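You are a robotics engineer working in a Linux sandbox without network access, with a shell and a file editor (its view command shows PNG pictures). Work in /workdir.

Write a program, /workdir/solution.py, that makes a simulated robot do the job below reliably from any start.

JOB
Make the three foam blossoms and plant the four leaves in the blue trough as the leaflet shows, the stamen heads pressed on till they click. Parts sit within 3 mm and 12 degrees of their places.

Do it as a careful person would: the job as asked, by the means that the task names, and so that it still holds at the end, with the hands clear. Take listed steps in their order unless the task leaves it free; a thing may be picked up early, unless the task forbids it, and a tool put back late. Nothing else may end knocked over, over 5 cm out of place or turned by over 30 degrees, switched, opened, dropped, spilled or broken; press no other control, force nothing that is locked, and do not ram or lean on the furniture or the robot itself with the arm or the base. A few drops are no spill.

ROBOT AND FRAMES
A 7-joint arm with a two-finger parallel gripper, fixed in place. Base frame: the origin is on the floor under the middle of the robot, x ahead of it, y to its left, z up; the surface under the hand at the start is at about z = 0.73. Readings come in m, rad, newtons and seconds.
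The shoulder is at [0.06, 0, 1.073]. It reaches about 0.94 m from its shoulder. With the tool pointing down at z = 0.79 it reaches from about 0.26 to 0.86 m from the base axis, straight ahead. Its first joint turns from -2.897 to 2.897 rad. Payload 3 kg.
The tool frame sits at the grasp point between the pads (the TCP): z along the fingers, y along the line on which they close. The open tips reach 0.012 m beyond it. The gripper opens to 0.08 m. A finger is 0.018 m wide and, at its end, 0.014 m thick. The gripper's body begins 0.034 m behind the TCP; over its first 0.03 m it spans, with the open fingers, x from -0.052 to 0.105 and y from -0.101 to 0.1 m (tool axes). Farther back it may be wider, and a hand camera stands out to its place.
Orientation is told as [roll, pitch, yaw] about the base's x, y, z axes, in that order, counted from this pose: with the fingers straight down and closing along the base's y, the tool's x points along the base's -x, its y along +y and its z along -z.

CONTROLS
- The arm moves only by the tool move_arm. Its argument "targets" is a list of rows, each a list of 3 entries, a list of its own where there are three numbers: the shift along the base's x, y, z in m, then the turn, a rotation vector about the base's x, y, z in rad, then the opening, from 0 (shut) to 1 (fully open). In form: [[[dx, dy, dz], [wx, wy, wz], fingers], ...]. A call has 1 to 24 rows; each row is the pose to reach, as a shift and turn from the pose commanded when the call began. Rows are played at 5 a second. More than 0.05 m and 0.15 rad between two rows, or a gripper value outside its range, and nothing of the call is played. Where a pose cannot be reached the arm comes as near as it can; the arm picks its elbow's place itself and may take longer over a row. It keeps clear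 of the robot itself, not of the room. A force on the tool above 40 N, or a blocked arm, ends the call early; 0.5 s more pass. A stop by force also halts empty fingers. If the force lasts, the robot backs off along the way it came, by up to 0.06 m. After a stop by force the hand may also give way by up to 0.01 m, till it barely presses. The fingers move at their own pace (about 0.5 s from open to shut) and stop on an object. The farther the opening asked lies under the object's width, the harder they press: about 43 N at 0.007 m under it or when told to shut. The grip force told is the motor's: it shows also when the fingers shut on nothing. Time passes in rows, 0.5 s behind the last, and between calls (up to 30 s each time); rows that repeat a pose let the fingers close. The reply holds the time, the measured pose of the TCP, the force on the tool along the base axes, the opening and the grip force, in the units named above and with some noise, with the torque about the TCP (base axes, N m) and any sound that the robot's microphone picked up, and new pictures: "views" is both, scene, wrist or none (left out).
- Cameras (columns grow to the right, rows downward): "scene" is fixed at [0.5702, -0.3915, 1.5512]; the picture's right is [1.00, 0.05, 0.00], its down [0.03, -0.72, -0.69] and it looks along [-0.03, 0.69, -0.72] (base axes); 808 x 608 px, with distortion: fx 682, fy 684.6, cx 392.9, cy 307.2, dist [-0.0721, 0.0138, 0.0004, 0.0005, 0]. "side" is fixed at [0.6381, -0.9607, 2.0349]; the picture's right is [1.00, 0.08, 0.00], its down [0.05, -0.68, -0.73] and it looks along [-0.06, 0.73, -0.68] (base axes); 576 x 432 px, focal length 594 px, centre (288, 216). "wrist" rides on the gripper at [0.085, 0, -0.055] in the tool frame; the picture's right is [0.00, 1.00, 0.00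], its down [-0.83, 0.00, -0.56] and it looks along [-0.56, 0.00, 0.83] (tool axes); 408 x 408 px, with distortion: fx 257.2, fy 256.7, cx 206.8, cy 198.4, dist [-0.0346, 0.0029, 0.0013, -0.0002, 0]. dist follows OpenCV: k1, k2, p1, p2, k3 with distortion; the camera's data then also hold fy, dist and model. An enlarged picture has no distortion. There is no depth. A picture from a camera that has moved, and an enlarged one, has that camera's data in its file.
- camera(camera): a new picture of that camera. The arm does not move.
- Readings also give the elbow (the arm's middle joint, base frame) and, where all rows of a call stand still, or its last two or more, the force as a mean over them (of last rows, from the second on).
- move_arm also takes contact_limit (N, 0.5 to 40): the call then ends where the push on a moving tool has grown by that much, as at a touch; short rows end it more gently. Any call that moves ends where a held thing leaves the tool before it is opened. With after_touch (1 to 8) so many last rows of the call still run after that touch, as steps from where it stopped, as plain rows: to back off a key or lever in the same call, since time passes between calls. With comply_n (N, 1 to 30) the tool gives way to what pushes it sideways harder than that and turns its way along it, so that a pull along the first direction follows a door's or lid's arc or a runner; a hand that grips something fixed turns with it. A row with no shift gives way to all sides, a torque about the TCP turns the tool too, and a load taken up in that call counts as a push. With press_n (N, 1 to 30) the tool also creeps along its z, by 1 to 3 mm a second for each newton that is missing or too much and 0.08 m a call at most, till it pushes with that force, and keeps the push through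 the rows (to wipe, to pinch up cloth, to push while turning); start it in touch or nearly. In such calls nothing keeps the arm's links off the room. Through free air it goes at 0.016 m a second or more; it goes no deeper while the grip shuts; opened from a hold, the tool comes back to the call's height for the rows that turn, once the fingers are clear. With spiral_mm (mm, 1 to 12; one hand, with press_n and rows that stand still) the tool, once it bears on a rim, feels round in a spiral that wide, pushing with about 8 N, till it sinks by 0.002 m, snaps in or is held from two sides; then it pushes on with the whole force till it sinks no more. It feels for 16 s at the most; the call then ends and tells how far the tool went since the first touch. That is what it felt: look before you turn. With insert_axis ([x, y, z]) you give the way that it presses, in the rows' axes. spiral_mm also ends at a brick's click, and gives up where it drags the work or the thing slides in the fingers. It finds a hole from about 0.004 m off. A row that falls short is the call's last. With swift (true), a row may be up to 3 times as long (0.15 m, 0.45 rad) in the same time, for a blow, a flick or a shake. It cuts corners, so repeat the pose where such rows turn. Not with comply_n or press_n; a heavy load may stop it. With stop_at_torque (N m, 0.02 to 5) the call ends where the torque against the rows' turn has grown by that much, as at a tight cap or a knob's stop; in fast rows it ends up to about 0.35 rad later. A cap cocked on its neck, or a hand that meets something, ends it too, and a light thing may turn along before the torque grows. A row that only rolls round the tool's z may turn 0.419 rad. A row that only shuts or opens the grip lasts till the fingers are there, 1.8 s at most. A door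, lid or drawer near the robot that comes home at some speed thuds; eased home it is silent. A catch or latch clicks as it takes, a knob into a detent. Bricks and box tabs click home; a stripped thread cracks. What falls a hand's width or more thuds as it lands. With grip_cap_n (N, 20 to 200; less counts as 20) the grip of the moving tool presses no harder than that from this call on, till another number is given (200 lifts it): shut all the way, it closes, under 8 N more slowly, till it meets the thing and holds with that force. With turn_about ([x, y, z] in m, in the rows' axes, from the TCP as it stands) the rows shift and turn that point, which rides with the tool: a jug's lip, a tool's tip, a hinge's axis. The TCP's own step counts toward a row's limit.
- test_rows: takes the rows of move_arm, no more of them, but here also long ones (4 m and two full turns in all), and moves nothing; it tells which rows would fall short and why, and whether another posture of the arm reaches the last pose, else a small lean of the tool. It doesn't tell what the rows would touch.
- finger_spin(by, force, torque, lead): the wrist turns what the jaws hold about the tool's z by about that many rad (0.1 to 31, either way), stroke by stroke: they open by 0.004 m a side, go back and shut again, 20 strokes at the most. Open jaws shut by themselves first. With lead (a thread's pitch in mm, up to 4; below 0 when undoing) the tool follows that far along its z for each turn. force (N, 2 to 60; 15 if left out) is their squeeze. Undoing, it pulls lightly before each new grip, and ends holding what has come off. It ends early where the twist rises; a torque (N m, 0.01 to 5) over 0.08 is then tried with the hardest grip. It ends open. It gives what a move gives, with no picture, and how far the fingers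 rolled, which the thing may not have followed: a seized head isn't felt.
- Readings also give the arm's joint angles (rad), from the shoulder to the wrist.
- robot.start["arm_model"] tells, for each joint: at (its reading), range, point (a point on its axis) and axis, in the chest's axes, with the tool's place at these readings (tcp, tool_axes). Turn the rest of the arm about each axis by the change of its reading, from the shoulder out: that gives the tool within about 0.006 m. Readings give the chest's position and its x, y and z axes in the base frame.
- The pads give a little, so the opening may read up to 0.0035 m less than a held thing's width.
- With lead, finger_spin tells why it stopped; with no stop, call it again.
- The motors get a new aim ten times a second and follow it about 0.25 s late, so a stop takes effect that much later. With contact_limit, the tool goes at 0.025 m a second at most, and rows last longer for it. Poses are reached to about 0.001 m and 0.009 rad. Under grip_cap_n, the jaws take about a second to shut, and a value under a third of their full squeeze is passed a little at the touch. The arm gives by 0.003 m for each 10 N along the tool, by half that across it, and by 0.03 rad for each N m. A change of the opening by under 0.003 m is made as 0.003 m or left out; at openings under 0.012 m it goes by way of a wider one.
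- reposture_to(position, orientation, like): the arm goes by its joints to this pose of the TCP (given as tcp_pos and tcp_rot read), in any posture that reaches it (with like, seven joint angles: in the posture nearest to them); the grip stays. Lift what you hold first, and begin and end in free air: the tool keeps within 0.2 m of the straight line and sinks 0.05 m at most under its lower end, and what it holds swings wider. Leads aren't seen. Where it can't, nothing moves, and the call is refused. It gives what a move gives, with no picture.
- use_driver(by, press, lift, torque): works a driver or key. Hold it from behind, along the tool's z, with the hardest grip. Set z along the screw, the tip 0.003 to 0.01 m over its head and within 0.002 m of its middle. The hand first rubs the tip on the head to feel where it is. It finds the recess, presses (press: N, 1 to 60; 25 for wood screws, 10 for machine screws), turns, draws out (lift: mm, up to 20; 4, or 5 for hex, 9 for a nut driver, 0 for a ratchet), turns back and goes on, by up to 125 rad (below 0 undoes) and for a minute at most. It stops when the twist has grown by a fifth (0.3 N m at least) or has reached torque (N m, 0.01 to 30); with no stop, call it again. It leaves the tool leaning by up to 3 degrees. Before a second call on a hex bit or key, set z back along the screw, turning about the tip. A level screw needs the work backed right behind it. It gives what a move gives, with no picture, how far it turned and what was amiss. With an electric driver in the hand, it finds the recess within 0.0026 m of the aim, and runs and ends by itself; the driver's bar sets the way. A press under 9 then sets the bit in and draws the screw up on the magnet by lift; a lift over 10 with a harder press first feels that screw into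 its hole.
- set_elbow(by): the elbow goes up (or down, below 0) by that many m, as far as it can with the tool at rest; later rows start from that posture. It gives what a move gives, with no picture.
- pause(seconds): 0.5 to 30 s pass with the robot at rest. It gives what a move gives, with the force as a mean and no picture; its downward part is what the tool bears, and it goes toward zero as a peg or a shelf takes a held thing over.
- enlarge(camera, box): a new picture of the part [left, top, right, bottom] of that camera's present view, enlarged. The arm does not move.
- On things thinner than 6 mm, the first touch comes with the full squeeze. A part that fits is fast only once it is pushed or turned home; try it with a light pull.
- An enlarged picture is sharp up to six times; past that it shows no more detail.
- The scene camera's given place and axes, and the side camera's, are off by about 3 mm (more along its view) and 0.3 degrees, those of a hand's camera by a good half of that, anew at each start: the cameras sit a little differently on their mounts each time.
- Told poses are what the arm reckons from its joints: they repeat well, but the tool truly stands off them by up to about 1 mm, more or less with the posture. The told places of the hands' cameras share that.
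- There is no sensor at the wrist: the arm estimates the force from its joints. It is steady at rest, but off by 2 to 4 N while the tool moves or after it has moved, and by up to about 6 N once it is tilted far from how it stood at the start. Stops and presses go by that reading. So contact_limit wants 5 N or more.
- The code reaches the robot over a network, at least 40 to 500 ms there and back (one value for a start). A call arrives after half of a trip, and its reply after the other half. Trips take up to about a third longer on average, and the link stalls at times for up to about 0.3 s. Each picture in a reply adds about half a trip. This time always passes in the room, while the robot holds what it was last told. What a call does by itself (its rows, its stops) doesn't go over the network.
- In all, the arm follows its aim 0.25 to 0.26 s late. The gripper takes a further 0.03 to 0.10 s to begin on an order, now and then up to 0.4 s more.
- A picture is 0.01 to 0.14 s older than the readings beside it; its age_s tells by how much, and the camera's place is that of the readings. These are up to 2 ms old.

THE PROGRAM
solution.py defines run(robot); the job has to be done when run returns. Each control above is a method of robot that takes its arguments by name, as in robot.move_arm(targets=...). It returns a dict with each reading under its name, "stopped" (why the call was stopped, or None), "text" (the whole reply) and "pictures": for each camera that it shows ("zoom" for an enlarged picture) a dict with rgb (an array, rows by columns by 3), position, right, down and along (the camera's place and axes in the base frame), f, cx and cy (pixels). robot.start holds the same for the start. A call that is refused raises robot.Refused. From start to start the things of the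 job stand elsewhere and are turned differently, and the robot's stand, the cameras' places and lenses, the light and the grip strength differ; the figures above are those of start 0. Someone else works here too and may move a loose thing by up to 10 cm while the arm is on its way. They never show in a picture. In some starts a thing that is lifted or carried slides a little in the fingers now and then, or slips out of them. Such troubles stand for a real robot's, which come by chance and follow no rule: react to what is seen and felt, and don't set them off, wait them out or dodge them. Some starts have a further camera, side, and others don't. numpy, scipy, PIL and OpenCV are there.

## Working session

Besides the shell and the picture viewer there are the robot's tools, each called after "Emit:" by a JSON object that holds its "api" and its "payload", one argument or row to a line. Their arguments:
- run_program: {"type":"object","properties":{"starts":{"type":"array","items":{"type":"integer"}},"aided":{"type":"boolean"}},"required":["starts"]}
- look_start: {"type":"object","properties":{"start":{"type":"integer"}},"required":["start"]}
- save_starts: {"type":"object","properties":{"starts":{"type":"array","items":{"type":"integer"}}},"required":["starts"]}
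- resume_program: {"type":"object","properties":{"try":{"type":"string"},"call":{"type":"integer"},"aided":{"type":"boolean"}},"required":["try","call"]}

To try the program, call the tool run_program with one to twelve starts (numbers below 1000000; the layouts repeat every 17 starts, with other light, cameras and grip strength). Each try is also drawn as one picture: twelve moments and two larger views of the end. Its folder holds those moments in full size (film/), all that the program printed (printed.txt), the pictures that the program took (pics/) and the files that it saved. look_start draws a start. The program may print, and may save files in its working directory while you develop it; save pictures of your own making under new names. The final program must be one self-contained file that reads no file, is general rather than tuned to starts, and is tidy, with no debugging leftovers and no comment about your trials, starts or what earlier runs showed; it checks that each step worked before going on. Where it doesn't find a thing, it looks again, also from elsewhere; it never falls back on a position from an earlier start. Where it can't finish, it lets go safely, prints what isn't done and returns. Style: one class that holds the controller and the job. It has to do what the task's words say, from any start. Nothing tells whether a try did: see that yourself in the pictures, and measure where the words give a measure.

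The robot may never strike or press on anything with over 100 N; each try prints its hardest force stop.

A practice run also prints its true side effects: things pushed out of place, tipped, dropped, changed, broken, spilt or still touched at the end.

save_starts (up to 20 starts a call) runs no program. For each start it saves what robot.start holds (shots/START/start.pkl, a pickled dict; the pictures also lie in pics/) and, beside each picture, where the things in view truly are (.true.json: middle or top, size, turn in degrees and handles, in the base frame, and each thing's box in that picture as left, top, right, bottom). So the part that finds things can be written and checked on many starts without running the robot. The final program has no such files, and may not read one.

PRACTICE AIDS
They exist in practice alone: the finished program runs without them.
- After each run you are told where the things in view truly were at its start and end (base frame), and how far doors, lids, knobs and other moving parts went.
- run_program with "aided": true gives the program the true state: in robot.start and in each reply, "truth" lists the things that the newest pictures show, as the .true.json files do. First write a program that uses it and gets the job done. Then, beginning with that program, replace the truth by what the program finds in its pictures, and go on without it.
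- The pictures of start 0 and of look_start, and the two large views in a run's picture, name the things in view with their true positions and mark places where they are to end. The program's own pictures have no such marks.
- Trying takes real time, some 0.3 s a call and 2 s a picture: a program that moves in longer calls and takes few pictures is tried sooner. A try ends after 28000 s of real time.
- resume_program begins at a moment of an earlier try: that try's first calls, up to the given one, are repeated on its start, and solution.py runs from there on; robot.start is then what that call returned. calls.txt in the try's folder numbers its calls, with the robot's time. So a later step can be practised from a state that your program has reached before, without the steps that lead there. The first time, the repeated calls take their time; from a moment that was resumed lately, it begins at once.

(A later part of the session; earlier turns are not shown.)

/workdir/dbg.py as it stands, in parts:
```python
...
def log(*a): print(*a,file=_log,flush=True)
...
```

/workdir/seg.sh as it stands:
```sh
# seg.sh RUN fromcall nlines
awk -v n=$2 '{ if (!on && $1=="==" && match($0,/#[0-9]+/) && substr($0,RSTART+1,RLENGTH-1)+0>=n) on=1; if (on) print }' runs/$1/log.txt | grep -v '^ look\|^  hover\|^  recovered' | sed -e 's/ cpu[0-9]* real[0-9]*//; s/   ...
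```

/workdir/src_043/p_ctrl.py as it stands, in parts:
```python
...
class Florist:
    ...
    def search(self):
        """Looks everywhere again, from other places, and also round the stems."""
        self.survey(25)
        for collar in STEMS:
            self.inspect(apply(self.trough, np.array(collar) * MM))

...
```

```bash
cd /workdir; sh ev.sh 043_start54 043_start55 043_start56 043_start57 043_start58 043_start59 043_start60 043_start62 043_start64 043_start66
```

```text
043_start54 V + + le2#186:Rr,Ss,Ss,(bad 1.1 a6.4/154)Hh= le1#367:Ss,(bad 1.2 a5.0/91)Hh=.... Noe#486:Rr + ca2#565:H^h= +... la1#687:H[is not where it ],Hh= la2#719:H[is not where it ],Hh= +... + + +... + + +... + + he3#1180:Hh=2.3/2/0!P.... END 19 #1271 t
043_start55 V le4#96:Ss,Hh= le3#175:S*[40N][the arm was stop]V,R[is not in the fi],Rr,Rr,Ssms,Hh= le2#487:Ss,Hh= le1#567:Ss,(bad 0.8 a4.3/93)Hh=.... + + +... + + +... + + +... sm1#1060:H^h= sm2#1091:Rh= sm3#1124:Hhmh=... he1#1192:H^h=!P he2#1255:Hh=2.4/1/0!P he3#1313:Rr,Hh=!P.... END 19 #1439 t
043_start56 V le4#96:Rr,Ss,(bad 0.8 a6.6/48)<48.3>= le3#212:Ssms,Hs,Hh= le2#345:Ss,Hs,Hh= le1#458:Ss,(bad 0.4 a4.7/117)Hh=.... Noe#571:Rr ca1#601:H^hmh[can't be made ou],Hh= + +... + + +... + + +... sm1#1033:Hhmhmh= + sm3#1121:Hh=2.5/1/0... he1#1165:Rr,Hh=!P he2#1254:H[is not in the fi]V,Hh=!P +.... END 19 #1474 t
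043_start57 V le4#95:R[can't be made ou],Rr,Ss,Hs,(bad 0.8 a5.4/119)Hh= le3#307:Rr,Ss,Hh= le2#426:Ss,Hh= le1#510:Ssms,Hh=0.5/5/5<4.8>=.... + ca2#682:H^h= +... la1#767:H[is not in the fi],Hhmhmh= la2#844:H[is not in the fi],Hh= +... me1#946:Hh=1.6/1/4 + me3#1010:Hhmhmh=.0.9/1/4.. + sm2#1125:Hhmh= sm3#1178:H[is not in the fi],Hh=... + + he3#1372:Rr,Hh=2.1/1/0!P.... END 19 #1491 t
043_start58 V le4#100:R^r,Ss,Hh= le3#224:Rs,Hh= le2#311:Ss,Hh= le1#405:Ss,(bad 0.7 a4.8/82)Hh=0.7/5/4<-4.1>=.... Noe#536:Rr + ca2#605:H^h= +... + la2#723:Hh=1.9/0/8 +..1.5/0/8. + + me3#881:Hhmh=... sm1#950:H^h= sm2#981:Hhmh=1.8/1/5 +..1.0/0/5. + he2#1134:Rr,Hh=2.5/2/0!P he3#1240:Hh=3.0/1/0!P....2.1/6/1 END 19 #1327 t
043_start59 V le4#97:Rr,Ss,=1.0/5/5<4.7>= le3#210:Ssmsmsmsmsms,Ss,Hh= le2#390:Ssmsmsmsmsms,Hh= le1#528:Ss,(bad 0.5 a5.2/118)Hh=.... + ca2#674:H^h= +... la1#783:H[is not in the fi],Hh= + +... + + me3#985:Hhmhmh=... sm1#1068:H^[is not in the fi],Hh= + +... + he2#1267:Hhmhmh=!P he3#1353:Hh=2.6/2/0!P.... END 19 #1436 t
043_start60 V le4#97:Rr,Ss,Ss,Hs,Hh= le3#298:Rr,S^sms,Hs,Hh= le2#471:S^s,Ss,Hh= le1#590:Rr,Ss,(bad 0.4 a5.3/101)Hh=.... Noe#744:R^r ca1#774:R^h= + +... + la2#928:Hhmh= +... + me2#1058:Hhmh= +... sm1#1171:H^h= + sm3#1237:Hh=2.1/1/0..0.8/0/4. + + +.... END 19 #1481 t
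043_start62 V le4#97:Ss,Hh= le3#173:Rr,Ssms,Hhmh= le2#328:R^r,Rr,Ssms,Hh= le1#487:Ssms,(bad 0.9 a5.3/81)Hh=.... ca1#620:H^h= ca2#656:H^h= ca3#686:HhT=0.5/1/7...0.5/0/7 + + +... + me2#942:H[is not in the fi],Hh= +... + sm2#1081:H^h= sm3#1118:H[is not in the fi],H[is not in the fi],H^h=... + he2#1287:Rr,Hh=3.2/3/0!P he3#1377:Hh=2.5/1/0!P.... END 19 #1458 t
043_start64 V le4#98:Ssmsms,Hh=0.7/5/5<4.6>= le3#224:Rr,STs,Hhmhmh= le2#394:Ss,Ss,(bad 1.0 a5.6/152)Hh= le1#528:Ss,Ss,(bad 0.9 a4.8/167)Hh=.... ca1#687:H^h= + +... + + la3#883:H[is not in the fi],Hhmhmh(bad 8.6 a1.4/1),Rr.,Hh=... + + +... + + +... + he2#1399:Rr,Hh=2.2/1/0!P +.... END 19 #1578 t
043_start66 V + le3#147:Ss,Hh= le2#230:Ssmsmsmsmsmsmsm[keeps missing it],Ss,Hh= le1#421:Ss,(bad 0.7 a5.3/40)<-40.6>=.... + + ca3#610:H^h=... + + +... + + +... sm1#958:H^hmh= sm2#1003:R^h= sm3#1048:H^[is not in the fi],H^[is not in the fi],Hh=... + he2#1217:Rr,Hh=2.1/2/0!P he3#1316:Rr,Hh=2.6/1/0!P.... END 19 #1431 t
```

```bash
cd /workdir; grep -B2 -A3 'stop [0-9]* the held thing' runs/0{39,4?}_*/log.txt | sed -e 's/runs.//; s/.log.txt//; s/; the commanded.*//' | cut -c1-230 | head -90
```

```text
039_start36-    stop 694 stopped in row 4: the held thing left the tool
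039_start36-  held moved1.8 [-5.2 -1.1 14.6] xyz[-29. 120.   5.] yaw27.8 tilt1.0 fit0.87 n1 sq0.04 d098 #698 t918 tcp[-31.3 114.8  19.6] ln0 w28.8 g2.9 F[-0.6 -1.1 -1.3]
039_start36:    stop 701 the held thing left the tool
039_start36-  !! study_held the calyx is not in the fingers | #702 t925 tcp[ -3.9  18.4 111.9] ln1 w27.4 g0.0 F[ 0.4 -1.  -0.5] fit0.87 n1 sq0.04 d099
039_start36- look1 1.8s [  2.  22. -40.] small[ -19 -135] small[  51 -116] leaf?[ 9 28] ['d100']
039_start36-survey {'calyx': 2, 'leaf': 0, 'large': 3, 'medium': 3, 'head': 3, 'small': 3} clues 0
--
039_start50-    stop 734 stopped in row 5: the held thing left the tool
039_start50-  held moved2.4 [-0.8 -1.1 18.9] xyz[-376.1  119.3    3.9] yaw14.7 tilt2.1 fit0.79 n35 sq0.11 d102 #738 t954 tcp[-375.   120.5   22.9] ln0 w39.3 g3.1 F[0.4 1.3 0.8]
039_start50:    stop 740 the held thing left the tool
039_start50-  held moved2.5 [-0.4  0.  19. ] xyz[ 1.5 21.4 97.1] yaw-34.5 tilt6.4 fit0.89 n1 sq0.12 d103 #743 t962 tcp[  1.1  21.9 116.2] ln2 w38.9 g2.3 F[1.3 0.2 1.2]
039_start50-  held moved0.2 [-0.6  0.  19. ] xyz[ 0.4 21.8 97.1] yaw-35.8 tilt0.2 fit0.88 n1 sq0.12 d104 #748 t966 tcp[  1.9  20.8 116.1] ln5 w38.9 g2.8 F[-1.4  0.7 -0. ]
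039_start50-  slack [-0.3 -0.   0. ] fit0.98
--
043_start55-  held moved3.8 [ 1.2 -0.   7.6] xyz[222.  147.4   8.7] yaw-6.2 tilt79.0 fit0.87 n60 sq0.45 d025 #202 t313 tcp[222.2 146.5  16.4] ln13 w6.1 g26.7 F[ 1.9  0.4 -0.4]
043_start55-    SOUND 205 ['heard: thud']
043_start55:    stop 205 the held thing left the tool
043_start55-    stop 206 the force on the tool passed its limit at 40 N (the readings are from after the stop); the
043_start55-  !! travel the arm was stopped on its way | #206 t324 tcp[-131.6  -27.8   45.8] ln67 w0.8 g0.0 F[ 2.3 -0.2 -1.5] 
043_start55- look1 0.2s [245. 140. -40.] head[243  29] ['d026']
--
043_start55-  held moved1.8 [ 0.1 -0.   7.2] xyz[-117.3  -19.9   65.7] yaw46.5 tilt171.2 fit0.80 n60 sq0.42 d040 #280 t450 tcp[-122.3  -16.4   69.4] ln60 w6.0 g24.3 F[-1.1 -1.3 -0.8]
043_start55-  held moved2.2 [ 1.7 -0.   6.6] xyz[ 257.7 -133.3  -18.3] yaw0.1 tilt87.8 fit0.86 n5 sq0.40 d041 #287 t464 tcp[ 257.1 -135.5  -11.9] ln33 w6.0 g24.9 F[-1.7 -1.1  1.6]
043_start55:    stop 288 the held thing left the tool
043_start55-  !! study_held the leaf is not in the fingers | #291 t470 tcp[ 256.9 -133.5  -11.3] ln31 w0.0 g0.1 F[ 2.1 -0.6  1.2] fit0.86 n5 sq0.40 d042
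043_start55- look1 4.5s [ 282. -127.  -40.] leaf[ 282 -121] leaf[ 255 -200] leaf[ 313 -209] head[ 391 -115] head?[380 -13] ['d043']
043_start55-  recovered #299 t481 tcp[262.3 -92.4 136.6] ln34 w31.0 g0.1 F[ 0.8 -0.4  0.7]
--
043_start55-  grip #1138 t1703 tcp[  87.5 -117.6  -20.6] ln9 w33.6 g2.4 F[ 1.  -0.4  1.5]
043_start55-  held moved3.5 [-5.   0.8 21.1] xyz[  88.4 -119.4    1.7] yaw29.1 tilt0.6 fit0.76 n35 sq0.06 d154 #1142 t1708 tcp[  88.  -117.9   23.4] ln9 w33.6 g2.9 F[ 1.3 -0.1 -0.5]
043_start55:    stop 1144 the held thing left the tool
043_start55-  held moved0.4 [-4.8  0.7 20.9] xyz[95.3 21.8 79. ] yaw-0.2 tilt0.4 fit0.80 n1 sq0.10 d155 #1147 t1716 tcp[ 95.8  23.7 100.5] ln9 w32.4 g4.0 F[ 0.8 -0.7  0.1]
043_start55-  slack [-0.2  0.1 -0.1] fit0.98
043_start55-  hover home xyz[94.8 22.1 58.2] yaw0.0 tilt0.0
--
043_start56-  lifted aside [-8. -8.]
043_start56-  held moved2.3 [-0.7  0.5 15.4] xyz[-142.2 -118.3    4.7] yaw29.7 tilt3.7 fit0.85 n35 sq0.00 d081 #631 t802 tcp[-143.3 -119.8   20.1] ln9 w30.4 g2.0 F[ 0.6 -1.5 -0.3]
043_start56:    stop 632 the held thing left the tool
043_start56-  held moved2.3 [-1.5  0.9 15.3] xyz[-94.8  21.2  79.8] yaw2.9 tilt6.2 fit0.89 n1 sq0.00 d082 #638 t814 tcp[-95.7  20.1  95.4] ln10 w30.3 g1.4 F[ 0.2  0.1 -0.6]
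043_start56-  held moved0.2 [-1.5  0.9 15.3] xyz[-94.8  21.8  80.1] yaw-0.2 tilt0.9 fit0.92 n1 sq0.00 d083 #643 t818 tcp[-96.6  19.8  95.2] ln16 w30.3 g2.1 F[ 0.2 -0.2 -1.1]
043_start56-  slack [-0.  -0.6  0. ] fit0.96
--
043_start56-  grip #1046 t1293 tcp[ -52.5 -124.9  -20.5] ln9 w33.4 g2.9 F[-0.1 -0.2  1.9]
043_start56-  held moved4.0 [-4.9  1.3 21.1] xyz[ -52.1 -127.     2.3] yaw14.7 tilt2.1 fit0.82 n10 sq0.07 d137 #1050 t1297 tcp[ -52.6 -125.3   24.1] ln9 w33.4 g2.6 F[ 1.5  0.8 -0.1]
043_start56:    stop 1052 the held thing left the tool
043_start56-  held moved1.2 [-4.6  0.8 21.4] xyz[-94.8  23.1  79. ] yaw0.5 tilt2.1 fit0.81 n1 sq0.07 d138 #1055 t1303 tcp[-94.6  23.6 101.1] ln10 w33.3 g3.4 F[ 0.8 -0.1  0.5]
043_start56-  slack [ 0.1 -0.3 -0.1] fit1.00
043_start56-  hover home xyz[-94.9  21.7  58.2] yaw0.0 tilt0.0
--
043_start56-  grip #1278 t1561 tcp[350.1 -20.6 -21.9] ln24 w16.5 g17.0 F[ 1.9 -1.3 -0.3]
043_start56-  held moved2.7 [11.6  1.1 19.3] xyz[342.2  -3.5  10. ] yaw14.7 tilt81.6 fit0.68 n35 sq0.00 d169 #1282 t1566 tcp[349.9 -20.4  22.7] ln24 w16.5 g17.6 F[1.2 0.2 0.3]
043_start56:    stop 1284 the held thing left the tool
043_start56-  !! study_held the stamen head is not in the fingers | #1289 t1578 tcp[  8.7  17.1 116.9] ln57 w0.0 g4.6 F[-0.1  0.7 -0.8] fit0.68 n35 sq0.00 d170
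043_start56- look1 0.2s [  0.  22. -40.]  ['d171']
043_start56-survey {'calyx': 0, 'leaf': 0, 'large': 0, 'medium': 0, 'head': 2, 'small': 0} clues 0
```

```bash
cd /workdir; grep -h -B4 -A1 'is not in the fingers' runs/043_*/log.txt | sed -e 's/; the commanded.*//' | cut -c1-200 | head -100
```

```text
  grip #276 t445 tcp[-122.6  -16.    24. ] ln60 w6.1 g25.0 F[ 1.3 -2.7  5.3]
  held moved1.8 [ 0.1 -0.   7.2] xyz[-117.3  -19.9   65.7] yaw46.5 tilt171.2 fit0.80 n60 sq0.42 d040 #280 t450 tcp[-122.3  -16.4   69.4] ln60 w6.0 g24.3 F[-1.1 -1.3 -0.8]
  held moved2.2 [ 1.7 -0.   6.6] xyz[ 257.7 -133.3  -18.3] yaw0.1 tilt87.8 fit0.86 n5 sq0.40 d041 #287 t464 tcp[ 257.1 -135.5  -11.9] ln33 w6.0 g24.9 F[-1.7 -1.1  1.6]
    stop 288 the held thing left the tool
  !! study_held the leaf is not in the fingers | #291 t470 tcp[ 256.9 -133.5  -11.3] ln31 w0.0 g0.1 F[ 2.1 -0.6  1.2] fit0.86 n5 sq0.40 d042
 look1 4.5s [ 282. -127.  -40.] leaf[ 282 -121] leaf[ 255 -200] leaf[ 313 -209] head[ 391 -115] head?[380 -13] ['d043']
--
 plan 0.4s xyz[341.1  -4.4 -33.9] yaw21.3 tilt84.2 -> home xyz[ 0.  22.  82.1] yaw-120.0 tilt0.0 c3.1 G [-8.6  5.  19.6] th60 ln24 w17
  grip #1278 t1561 tcp[350.1 -20.6 -21.9] ln24 w16.5 g17.0 F[ 1.9 -1.3 -0.3]
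  held moved2.7 [11.6  1.1 19.3] xyz[342.2  -3.5  10. ] yaw14.7 tilt81.6 fit0.68 n35 sq0.00 d169 #1282 t1566 tcp[349.9 -20.4  22.7] ln24 w16.5 g17.6 F[1.2 0.2 0.3]
    stop 1284 the held thing left the tool
  !! study_held the stamen head is not in the fingers | #1289 t1578 tcp[  8.7  17.1 116.9] ln57 w0.0 g4.6 F[-0.1  0.7 -0.8] fit0.68 n35 sq0.00 d170
 look1 0.2s [  0.  22. -40.]  ['d171']
--
 plan 0.4s xyz[-373.1   86.1  -40. ] yaw27.0 tilt0.0 -> home xyz[-95.   22.   44.9] yaw0.0 tilt0.0 c0.2 G [ 0.  0. 16.] th0 ln0 w56
    stop 779 stopped in row 5: the held thing left the tool
  grip #780 t1164 tcp[-372.    86.3  -23.6] ln0 w47.5 g0.0 F[ 0.6  0.6 -1.7]
    stop 781 stopped in row 3: the held thing left the tool
  !! study_held the large petal layer is not in the fingers | #784 t1170 tcp[-371.7   87.    22.2] ln0 w47.2 g0.1 F[ 1.1  0.3 -0.6] fit0.84 n1 sq0.00 d099
 look1 0.8s [-370.   88.  -40.] large[-371   86] large[-400  -47] medium[-267   19] ['d100']
--
== large petal layer of blossom 2 cpu164 real1195 #844 t1244 tcp[-104.8   25.6   95.1] ln18 w69.6 g0.1 F[ 0.8 -0.4 -1.4]
 plan 0.3s xyz[-373.4   85.   -40. ] yaw27.2 tilt0.0 -> home xyz[ 0.  22.  62.9] yaw0.0 tilt0.0 c0.2 G [ 0.  0. 16.] th0 ln0 w56
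    stop 853 stopped in row 4: the held thing left the tool
  grip #854 t1262 tcp[-372.1   84.6  -23.7] ln0 w41.6 g9.4 F[ 1.4  0.1 -0.2]
  !! study_held the large petal layer is not in the fingers | #857 t1267 tcp[-372.4   84.8   21.4] ln1 w46.9 g0.0 F[ 0.8  0.9 -0.6] fit0.83 n1 sq0.00 d111
 look1 0.8s [-371.   86.  -40.] large[-372   88] large[-400  -47] medium[-267   19] ['d112']
--
== small petal layer of blossom 3 cpu195 real1543 #1178 t1687 tcp[ -5.8  -9.6 132. ] ln28 w50.2 g0.0 F[ 0.1  1.3 -1.2]
 plan 0.3s xyz[  70.  -134.5  -40. ] yaw-4.0 tilt0.0 -> home xyz[95.  22.  58.3] yaw0.0 tilt0.0 c0.4 G [-0.6 -0.8 19.5] th9 ln9 w38
    stop 1187 stopped in row 2: the held thing left the tool
  grip #1188 t1705 tcp[  70.  -136.2  -21. ] ln9 w34.0 g7.0 F[-0.4  0.6 -0.7]
  !! study_held the small petal layer is not in the fingers | #1191 t1710 tcp[  70.2 -136.2   23.9] ln9 w33.7 g0.0 F[ 0.2  0.8 -2.1] fit0.91 n1 sq-0.00 d160
 look1 0.5s [  71. -135.  -40.] small[  72 -135] ['d161']
--
  SITS d0.8 a1.3/3.0 xyz[95.  21.8 30.8] yaw75.0 tilt1.3 fit0.94 n6 sq0.00 d110
== large petal layer of blossom 1 cpu170 real1105 #783 t1105 tcp[73.6 21.4 92.3] ln17 w44.0 g0.2 F[2.3 2.9 1.5]
 plan 0.4s xyz[-372.2  -92.3  -40. ] yaw50.3 tilt0.0 -> home xyz[-95.   22.   44.9] yaw0.0 tilt0.0 c0.1 G [ 0.  0. 16.] th0 ln0 w56
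  grip #793 t1122 tcp[-371.7  -90.9  -24.1] ln0 w46.9 g0.1 F[2.8 2.2 2.2]
  !! study_held the large petal layer is not in the fingers | #796 t1127 tcp[-371.5  -90.9   20.4] ln0 w46.9 g0.0 F[1.7 2.1 0.2] fit0.82 n1 sq0.00 d111
 look1 2.7s [-370.  -90.  -40.] large[-352  -14] medium[-282  -30] large[-463 -102] ['d112']
--
== small petal layer of blossom 1 cpu200 real1414 #1068 t1480 tcp[ 76.1  34.8 111.5] ln17 w59.2 g0.0 F[1.8 1.  1.6]
 plan 0.3s xyz[ -40.1 -107.5  -40. ] yaw44.7 tilt0.0 -> home xyz[-95.   22.   58.3] yaw-72.0 tilt0.0 c1.9 G [-1.2 -0.3 20.9] th13 ln13 w38
  grip #1081 t1502 tcp[ -40.4 -109.1  -18.7] ln13 w33.0 g0.0 F[1.9 2.3 1. ]
  lifted aside [ 9. -8.]
  !! study_held the small petal layer is not in the fingers | #1084 t1506 tcp[ -31.4 -117.    26.8] ln13 w33.0 g0.1 F[2.1 1.8 0.6] fit0.80 n1 sq-0.00 d153
 look1 0.5s [ -30. -115.  -40.] small[-149 -138] small[  83 -124] small[ -37 -110] ['d154']
--
== medium petal layer of blossom 2 cpu170 real1283 #942 t1389 tcp[-93.8  21.1 105.8] ln2 w59.6 g0.1 F[-1.6 -1.  -0.1]
 plan 0.4s xyz[-278.  -161.1  -40. ] yaw28.9 tilt0.0 -> home xyz[ 0.6 23.8 69.5] yaw-35.4 tilt0.0 c0.2 G [ 0.  0. 18.] th0 ln0 w47
    stop 954 stopped in row 2: the held thing left the tool
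  grip #955 t1410 tcp[-278.3 -161.2  -21.3] ln0 w39.2 g1.3 F[-1.8  1.1 -0.7]
  !! study_held the medium petal layer is not in the fingers | #958 t1414 tcp[-278.6 -161.    24.3] ln0 w39.5 g0.0 F[-0.9  1.3  0.8] fit0.90 n1 sq0.00 d129
 look1 1.0s [-277. -160.  -40.] medium[-277 -162] small[-109 -159] ['d130']
--
 plan 0.4s xyz[-109.4 -159.2  -40. ] yaw20.9 tilt0.0 -> home xyz[95.6 24.9 58.3] yaw0.6 tilt0.0 c0.4 G [ 0.  0. 19.] th0 ln0 w38
    stop 1128 stopped in row 4: the held thing left the tool
  grip #1129 t1657 tcp[-108.8 -159.4  -20.6] ln0 w33.3 g0.1 F[-0.1  2.1 -0.5]
    stop 1130 stopped in row 2: the held thing left the tool
  !! study_held the small petal layer is not in the fingers | #1133 t1663 tcp[-108.6 -159.6   24.9] ln0 w33.9 g0.1 F[-0.6  1.8 -0.8] fit0.92 n1 sq0.00 d152
 look1 0.5s [-108. -159.  -40.] small[-105 -160] ['d153']
--
 look2 1.0s [-105. -160.  -32.] small[-105 -160] ['d154', 'd155']
 plan 0.4s xyz[-105.6 -160.   -40.1] yaw20.2 tilt0.1 -> home xyz[95.6 24.9 58.3] yaw-143.4 tilt0.0 c0.9 G [ 0.9 -0.3 19.5] th9 ln9 w38
    stop 1164 stopped in row 3: the held thing left the tool
  grip #1165 t1712 tcp[-103.9 -160.3  -20.6] ln9 w34.2 g0.0 F[-0.6  0.5  0.1]
  !! study_held the small petal layer is not in the fingers | #1168 t1717 tcp[-104.1 -160.6   24.3] ln9 w33.3 g0.1 F[-1.9  1.1 -0.7] fit0.88 n1 sq0.00 d156
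 look1 0.5s [-105. -160.  -40.] small[-109 -161] ['d157']
--
 look2 1.3s [-304.  -78.  -32.] large[-297  -73] ['d117', 'd118']
 plan 0.4s xyz[-298.8  -72.1  -39.9] yaw-17.4 tilt0.0 -> home xyz[93.4 21.6 44.9] yaw-72.1 tilt0.0 c0.3 G [ 0.  0. 16.] th0 ln0 w56
    stop 912 stopped in row 5: the held thing left the tool
  grip #913 t1138 tcp[-299.2  -71.7  -23.9] ln0 w43.4 g17.2 F[ 0.6 -0.2 -0.3]
  !! study_held the large petal layer is not in the fingers | #916 t1143 tcp[-298.7  -72.1   20.5] ln0 w47.1 g0.0 F[-0.1 -0.3 -1.4] fit0.84 n1 sq0.00 d119
 look1 0.9s [-297.  -73.  -40.] large[-296  -71] medium[-315 -205] ['d120']
--
== small petal layer of blossom 3 cpu180 real1248 #1048 t1248 tcp[ 23.9  15.1 126.9] ln35 w46.3 g0.2 F[-1.8 -0.9 -1.4]
 plan 0.4s xyz[ -29.1 -105.9  -40. ] yaw46.9 tilt0.0 -> home xyz[95.  22.  58.3] yaw72.0 tilt0.0 c2.3 G [ 0.4 -1.9 21.1] th20 ln20 w38
  grip #1058 t1263 tcp[ -27.  -106.7  -18.2] ln20 w33.4 g0.1 F[-0.6 -0.7  0.7]
  lifted aside [ 9. -9.]
  !! study_held the small petal layer is not in the fingers | #1061 t1267 tcp[ -18.  -115.7   26.5] ln20 w33.4 g0.0 F[ 0.1  0.4 -1.1] fit0.86 n1 sq-0.00 d148
 look1 0.5s [ -19. -114.  -40.] small[ -26 -101] ['d149']
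--
 look2 1.1s [ -26. -101.  -31.] small[ -26 -101] ['d150', 'd151']
 plan 0.4s xyz[ -26.7 -101.1  -40.3] yaw42.1 tilt0.3 -> home xyz[95.  22.  58.3] yaw0.0 tilt0.0 c1.6 G [-0.1 -1.2 20.9] th13 ln13 w38
  grip #1091 t1305 tcp[ -27.3 -103.   -19.9] ln13 w33.0 g0.1 F[-0.3  0.   2.1]
  lifted aside [  0. -12.]
  !! study_held the small petal layer is not in the fingers | #1094 t1310 tcp[ -27.  -115.2   25.2] ln13 w33.0 g0.0 F[ 0.5 -0.1 -1.3] fit0.84 n1 sq-0.00 d152
 look1 0.5s [ -26. -113.  -40.] small[ -23 -102] ['d153']
```

```bash
cd /workdir; cat sub.py; sh seg.sh 043_start59 210 60 | cut -c1-150
```

```text
def sub(path, old, new):
    s=open(path).read(); assert s.count(old)==1,(path,old[:50],s.count(old)); open(path,'w').write(s.replace(old,new))
def subdef(path, name, new):
    import re
    s=open(path).read(); m=re.search(r'^( *)def %s\(.*?(?=^\n+\1(?:def |# ---)|^\n\n\S|\Z)'%name,s,re.S|re.M); assert m,name
    open(path,'w').write(s[:m.start()]+new.lstrip('\n')+s[m.end():])
== leaf 3 #210 ln17 w38.1 g0.2 F[1.8 1.7 3.1]
 plan 1.3s xyz[-259.8 -90.3 -34.4] yaw3.5 tilt89.7 -> stand xyz[-124.2 -30.1 9.2] yaw99.9 tilt5.0 c8.7 G [3.2 8.9 3.9] th70 ln20 w12
 grip #235 ln20 w6.6 g18.0 F[1.1 2.3 1.7]
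 held moved1.0 [-0.8 -0. 9.7] xyz[-259.2 -90.5 11. ] yaw3.5 tilt90.8 fit0.83 n60 sq0.39 d028 #239 ln20 w6.6 g18.1 F[0.7 1. -0.1]
 held moved2.0 [-0.8 -0. 8.3] xyz[-124.1 -30.5 25.7] yaw100.2 tilt7.9 fit0.85 n60 sq0.41 d029 #246 ln66 w6.6 g18.8 F[3.9 1.3 -1.7]
 slack [0.3 -0.1 -0.2] fit0.94
 stop 249  5: touch
 held moved3.3 [0.8 -0. 6.1] xyz[-124.2 -30.3 27.6] yaw99.4 tilt7.5 fit0.84 n60 sq0.41 d030 #251 ln69 w6.6 g18.1 F[2.1 0.8 -2.9]
 lower False #251 ln69 w6.6 g18.1 F[2.1 0.8 -2.9]
 held moved0.7 [1.2 -0. 5.6] xyz[-122.6 -30.2 25.4] yaw99.5 tilt5.0 fit0.87 n60 sq0.42 d031 #254 ln71 w6.6 g18.3 F[2.4 0. -1.3]
 slack [0.2 -0.1 -0. ] fit0.92
 stop 258  4: touch
 held moved1.6 [0.3 -0. 6.7] xyz[-123.7 -30.1 23.8] yaw100.3 tilt4.1 fit0.84 n60 sq0.41 d032 #260 ln72 w6.6 g18.1 F[2. 0.3 -2.5]
 lower False #260 ln72 w6.6 g18.1 F[2. 0.3 -2.5]
 held moved1.3 [1. -0. 5.8] xyz[-121.1 -30.9 26. ] yaw99.3 tilt9.9 fit0.89 n59 sq0.42 d033 #263 ln67 w6.6 g17.8 F[1.1 -0.5 -1.4]
 slack [0. -0.2 0. ] fit0.95
 stop 266  4: touch
 held moved1.6 [0.3 -0. 6.9] xyz[-118.6 -31.1 23.6] yaw99.9 tilt7.8 fit0.88 n17 sq0.41 d034 #268 ln67 w6.6 g18.1 F[2.4 -0.6 -2.7]
 lower False #268 ln67 w6.6 g18.1 F[2.4 -0.6 -2.7]
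 held moved0.5 [0.6 -0. 7. ] xyz[-121.2 -31. 25.2] yaw98.8 tilt8.0 fit0.89 n60 sq0.42 d035 #271 ln66 w6.6 g18.0 F[2.5 -0.1 -2.8]
 slack [0.3 -0.3 -0.1] fit0.95
 stop 277  4: touch
 held moved1.1 [0.1 -0. 7.8] xyz[-120.5 -32.7 23.9] yaw100.1 tilt8.4 fit0.87 n21 sq0.39 d036 #279 ln65 w6.6 g18.1 F[2.7 0.6 -1.1]
 lower False #279 ln65 w6.6 g18.1 F[2.7 0.6 -1.1]
 held moved2.5 [0.9 -0. 6. ] xyz[-121.9 -30.6 26.3] yaw99.3 tilt11.5 fit0.88 n60 sq0.42 d037 #282 ln65 w6.6 g17.8 F[3. -0.4 -1.5]
 held moved0.1 [0.9 -0. 6. ] xyz[-124.6 -30. 25. ] yaw159.8 tilt0.2 fit0.87 n1 sq0.42 d038 #288 ln76 w6.6 g18.0 F[3.3 0.2 -0.8]
 slack [0.1 -0.2 -0.2] fit0.96
 stop 291  4: touch
 held moved0.1 [0.9 -0. 6.1] xyz[-125.9 -29.5 24.6] yaw159.7 tilt0.3 fit0.89 n1 sq0.41 d039 #293 ln76 w6.6 g18.2 F[3.4 -0.1 -1.3]
 lower False #293 ln76 w6.6 g18.2 F[3.4 -0.1 -1.3]
 held moved0.1 [0.9 -0. 6.1] xyz[-125.2 -30.3 24.4] yaw160.2 tilt0.3 fit0.92 n1 sq0.41 d040 #296 ln77 w6.6 g17.8 F[3. 0.4 -0.5]
 slack [0.1 -0.3 -0.4] fit0.96
 held moved1.3 [0.2 -0. 7. ] xyz[-126.7 -32.5 10.7] yaw160.8 tilt0.2 fit0.89 n3 sq0.42 d041 #303 ln76 w6.6 g18.7 F[1.5 -0.5 -1.2]
 lower True #304 ln76 w6.6 g18.0 F[1.6 -2.2 -0.7]
== leaf 3 #306 ln76 w20.5 g0.0 F[1.8 0.6 -1.6]
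 plan 0.4s xyz[-125.4 -29.7 0.4] yaw175.9 tilt5.1 -> stand xyz[-125. -30. 0.5] yaw-160.0 tilt0.0 c3.3 G [-6.5 -1.1 13. ] th0 ln5 w12
 grip #329 ln5 w6.4 g24.6 F[1.3 1. 3.4]
 held moved0.9 [-6.9 -0. 14. ] xyz[-125.5 -29.4 45.2] yaw173.4 tilt4.1 fit0.92 n2 sq0.41 d044 #333 ln5 w6.4 g24.5 F[1.8 1.8 0.4]
 held moved0.2 [-7.1 -0. 14. ] xyz[-44.3 -29.8 25.5] yaw180.0 tilt0.2 fit0.93 n1 sq0.40 d045 #338 ln1 w6.4 g24.0 F[2.8 2.2 1. ]
 slack [0.1 0.2 0. ] fit0.97
 held moved0.1 [-7.1 -0. 14. ] xyz[-44.4 -29.7 11.6] yaw179.9 tilt0.5 fit0.91 n1 sq0.40 d046 #345 ln0 w6.4 g23.7 F[1.8 2.2 0.1]
 lower True #346 ln1 w6.4 g25.2 F[2.7 2.5 0.2]
== leaf 3 #348 ln1 w21.3 g0.1 F[1.9 0.9 1.5]
 plan 0.4s xyz[-45.6 -29.9 0. ] yaw179.4 tilt4.2 -> home xyz[45. -30. 0.] yaw-75.0 tilt0.0 c1.3 G [-4. 0. 18.] th0 ln4 w12
 grip #370 ln4 w6.6 g18.7 F[2.1 1.3 1.9]
 held moved0.7 [-4.2 -0. 18.1] xyz[-44.8 -30.5 45. ] yaw179.9 tilt4.4 fit0.89 n2 sq0.38 d049 #374 ln4 w6.6 g18.9 F[2. 1.1 1.2]
 held moved0.1 [-4.3 -0. 18.1] xyz[44.9 -29.8 25.3] yaw-74.9 tilt0.4 fit0.93 n1 sq0.38 d050 #381 ln0 w6.6 g18.9 F[3. 2.8 1. ]
 slack [0.1 -0.2 0.1] fit0.99
 held moved0.0 [-4.3 -0. 18.1] xyz[44.8 -30.2 12.3] yaw-74.9 tilt0.2 fit0.92 n1 sq0.38 d051 #385 ln0 w6.6 g18.8 F[0.8 2.1 0.5]
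 lower True #386 ln0 w6.6 g19.0 F[2.8 2.2 1.7]
 slack [-0.1 -0.2 -0.2] fit0.99
 SITS d0.7 a5.3/1.0 xyz[45.2 -30.7 0.2] yaw-75.9 tilt5.3 fit0.96 n6 d052
== leaf 2 #390 ln0 w20.7 g0.1 F[1.8 1.5 0.7]
 plan 0.8s xyz[328. 78.2 -33.9] yaw60.0 tilt90.0 -> stand xyz[-123.3 -30.3 8.2] yaw99.6 tilt12.0 c9.3 G [2.9 8. 3.5] th80 ln10 w12
 grip #408 ln10 w6.2 g25.0 F[3.1 2.1 1.7]
 held moved6.3 [-0.7 -0. 5.2] xyz[329.2 77. 15.2] yaw56.2 tilt97.8 fit0.70 n60 sq0.43 d055 #412 ln10 w6.2 g24.6 F[2.6 3.6 0.9]
 held moved3.6 [0.7 -0. 3.7] xyz[-124.9 -24.2 25.7] yaw-167.7 tilt14.4 fit0.82 n60 sq0.46 d056 #419 ln72 w6.2 g25.5 F[1.2 1.6 -0.1]
 held moved0.2 [0.8 -0. 3.8] xyz[-123.5 -29.3 24.6] yaw160.5 tilt5.3 fit0.87 n1 sq0.45 d057 #424 ln81 w6.2 g25.0 F[2.9 1.1 -1.5]
 slack [0.1 -0.1 -0.1] fit0.94
 stop 430  4: touch
```

```bash
cd /workdir; python3 - <<'P'
import re,glob
for f in sorted(glob.glob('runs/043_*/log.txt')):
    L=open(f).read().split('\n'); seq=[]; G=''
    for i,l in enumerate(L):
        if l.startswith(' plan'):
            if seq: print(f[5:16],G,' '.join(seq))
            seq=[]; m=re.search(r'-> (\w+) xyz\[\s*(\S+).*yaw(\S+) tilt(\S+) c.* G \[(.*)\] (th\d+) (ln\d+) (w\d+)',l); G=' '.join(m.groups()); G=re.sub(' +',' ',G)
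        elif l.startswith('  hover stand'):
            m=re.search(r'xyz\[\s*(\S+)\s+(\S+)\s+(\S+?)\s*\] yaw(\S+) tilt(\S+)',l); cur='(%s,%s y%.0f t%.0f)'%(m[1],m[2],float(m[4]),float(m[5]))
            seq.append(cur)
        elif l.startswith('  lower') and seq: seq[-1]+='+' if 'True' in l else '-'
    if seq: print(f[5:16],G,' '.join(seq))
P
```

```text
043_start54 stand -124.3 99.9 5.0 2.9 8. 3.5 th80 ln10 w12 (-124.3,-30.3 y100 t5)+
043_start54 stand -45. 100.0 0.0 -7.2 1.3 14.3 th10 ln5 w12 (-45.,-29.7 y100 t0)+
043_start54 stand -125. 100.0 0.0 -3.2 8.9 5.1 th70 ln17 w12 (-125.1,-29.8 y100 t0)+
043_start55 stand -123.7 99.8 9.0 2.9 8. 3.5 th80 ln10 w12 (-123.8,-30.5 y100 t9)+
043_start55 stand -124.2 99.9 5.0 3.2 8.9 3.9 th70 ln20 w12 (-124.9,-30.4 y100 t0)- (-126.8,-29.7 y100 t0)+
043_start55 stand -125. -80.0 0.0 2.9 -8. 3.5 th80 ln10 w12 (-124.8,-30. y-80 t0)+
043_start55 stand -124.3 99.9 5.0 1.5 8.4 3.5 th80 ln11 w12 (-124.5,-30.1 y100 t5)+
043_start56 stand -125. -160.4 12.0 2.9 8. 3.5 th80 ln10 w12 (122.9,-28.7 y-101 t16)+
043_start56 stand -44.7 179.9 5.0 3.2 8.9 3.9 th70 ln20 w12 (-44.4,-28.1 y180 t12)- (-44.8,-29.8 y180 t12)+
043_start56 home 45. -75.0 0.0 -6.5 1.1 13. th0 ln5 w12 (-124.9,-30.1 y-160 t0)+
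043_start56 stand -45. 80.0 0.0 -9.4 3.4 16.6 th60 ln27 w12 (-125.2,-30.2 y20 t0)+
043_start56 home -45. -105.0 0.0 -6.5 -1.1 13. th0 ln5 w12 (-124.9,-30.6 y20 t0)+
043_start56 stand -123.2 99.6 12.0 3.2 8.9 3.9 th70 ln20 w12 (-122.4,-30.8 y99 t16)+
043_start57 stand -125. 100.0 0.0 1.6 9.3 3.9 th70 ln9 w12 (-124.6,-29.8 y100 t5)+
043_start57 home 125. -35.0 0.0 -7.2 1.3 19.3 th10 ln14 w12 (125.1,-29.9 y80 t0)+
043_start57 stand -123.3 99.6 12.0 2.9 8. 3.5 th80 ln10 w12 (-123.4,-30. y100 t12)+
043_start57 stand -123.9 -79.8 9.0 2.9 -8. 3.5 th80 ln11 w12 (-124.1,-29.6 y-80 t9)+
043_start57 stand -124.2 99.9 5.0 3.2 8.9 3.9 th70 ln20 w12 (-124.4,-29.9 y140 t5)- (-125.8,-30. y100 t5)+
043_start58 stand -123.7 99.8 9.0 2.9 8. 3.5 th80 ln10 w12 (-123.4,-30.2 y100 t12)+
043_start58 rest -239.3 80.0 44.7 -8.5 3.1 20.2 th37 ln8 w17 (-124.9,-30.2 y20 t0)+
043_start58 stand -125. 40.0 0.0 -7.4 1.3 15.3 th20 ln37 w12 (-125.1,-30.1 y20 t0)+
043_start58 stand -123.1 99.6 12.0 1.7 9.7 1.6 th90 ln10 w12 (-122.7,-30.6 y99 t16)+
043_start59 stand 125. -19.9 5.0 2.9 -8. 3.5 th80 ln11 w12 (125.2,-29.3 y-20 t5)+
043_start59 stand -124.2 99.9 5.0 3.2 8.9 3.9 th70 ln20 w12 (-123.9,-30.3 y100 t5)- (-125.4,-30. y100 t5)- (-121.4,-30.7 y100 t9)- (-123.7,-32.4 y100 t9)- (-126.6,-29.5 y160 t0)- (-127.1,-33.1 y160 t0)+
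043_start59 stand -125. -160.0 0.0 -6.5 -1.1 13. th0 ln5 w12 (-44.9,-29.8 y180 t0)+
043_start59 stand -123.3 99.6 12.0 2.9 8. 3.5 th80 ln10 w12 (-124.2,-29.4 y160 t5)- (-125.,-29.6 y160 t9)- (-123.4,-27.8 y160 t5)- (-123.3,-31. y160 t5)- (-126.3,-28.5 y160 t5)- (-126.7,-32.2 y160 t5)+
043_start59 stand -124.2 99.9 5.0 3.2 8.9 3.9 th70 ln20 w12 (-124.4,-30.7 y100 t5)+
043_start60 stand -124.3 99.9 5.0 2.9 8. 3.5 th80 ln10 w12 (-125.3,-29.8 y100 t0)+
043_start60 stand -125. 20.0 0.0 -7.7 4.5 11.3 th20 ln11 w12 (-125.3,-30. y100 t0)+
043_start60 home 125. -35.0 0.0 -5.4 0. 13. th0 ln5 w12 (-125.1,-30.1 y100 t0)+
043_start60 stand -123.2 99.6 12.0 2.9 8.1 1.6 th90 ln2 w12 (-125.2,-27.4 y-161 t16)- (-125.4,-28.9 y-161 t16)+
043_start60 home 45. -75.0 0.0 -6.5 1.1 13. th0 ln6 w12 (-125.1,-29.9 y-140 t0)+
043_start60 stand -124.3 99.9 5.0 2.9 8. 3.5 th80 ln10 w12 (-125.1,-30.1 y100 t0)+
043_start60 stand -125. 20.0 0.0 -7.4 1.3 15.3 th20 ln9 w12 (-125.1,-30.2 y100 t0)+
043_start60 stand -124.3 99.9 5.0 2.9 8. 3.5 th80 ln10 w12 (-124.4,-30.1 y100 t5)+
043_start62 stand -124.3 99.9 5.0 2.9 8. 3.5 th80 ln10 w12 (-124.3,-30.3 y100 t5)+
043_start62 stand -124.3 99.9 5.0 2.9 8. 3.5 th80 ln10 w12 (-124.1,-30.2 y100 t5)- (-125.8,-30.2 y100 t5)+
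043_start62 stand -124.3 99.9 5.0 2.9 8. 3.5 th80 ln10 w12 (-124.,-30.3 y100 t5)- (-125.7,-30.1 y100 t5)+
043_start62 stand -125. 140.0 0.0 5.6 9.6 3.5 th80 ln13 w12 (-123.9,-30.3 y100 t5)- (-125.8,-30.2 y100 t5)+
043_start64 stand 45. 100.0 0.0 -6.9 2.5 14.3 th10 ln21 w12 (45.1,-30.3 y80 t0)- (45.6,-28.6 y80 t0)- (44.4,-31.9 y80 t0)+
043_start64 stand -125. 100.0 0.0 2.9 8. 3.5 th80 ln10 w12 (-126.2,-30.3 y100 t5)+
043_start64 stand -126.7 99.9 0.0 2.9 8. 3.5 th80 ln10 w12 (-126.9,-30.2 y100 t0)+
043_start64 stand -126.7 19.9 0.0 -7.4 1.3 15.3 th20 ln14 w12 (-47.1,-30.4 y100 t0)+
043_start64 stand -126.7 99.9 0.0 2.9 8. 3.5 th80 ln10 w12 (-127.,-30. y100 t0)+
043_start64 stand -126.7 39.9 0.0 -7.4 1.3 15.3 th20 ln10 w12 (-127.1,-29.8 y20 t0)+
043_start66 stand -124.2 99.9 5.0 3.2 8.9 3.9 th70 ln26 w12 (-123.9,-29.8 y100 t9)+
043_start66 stand -124.2 99.9 5.0 3.2 8.9 3.9 th70 ln20 w12 (-124.3,-30.2 y100 t5)- (-126.,-30. y100 t5)- (-122.3,-30.4 y100 t5)- (-124.9,-32.1 y100 t5)- (-124.4,-28.3 y100 t5)- (-127.6,-29.7 y100 t5)- (-120.6,-30.6 y100 t5)-
043_start66 stand -124.2 99.9 5.0 3.2 8.9 3.9 th70 ln20 w12 (-124.6,-30. y100 t5)+
043_start66 stand -123.9 -79.8 9.0 2.9 -8. 3.5 th80 ln10 w12 (-123.9,-29.5 y-80 t9)+
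```

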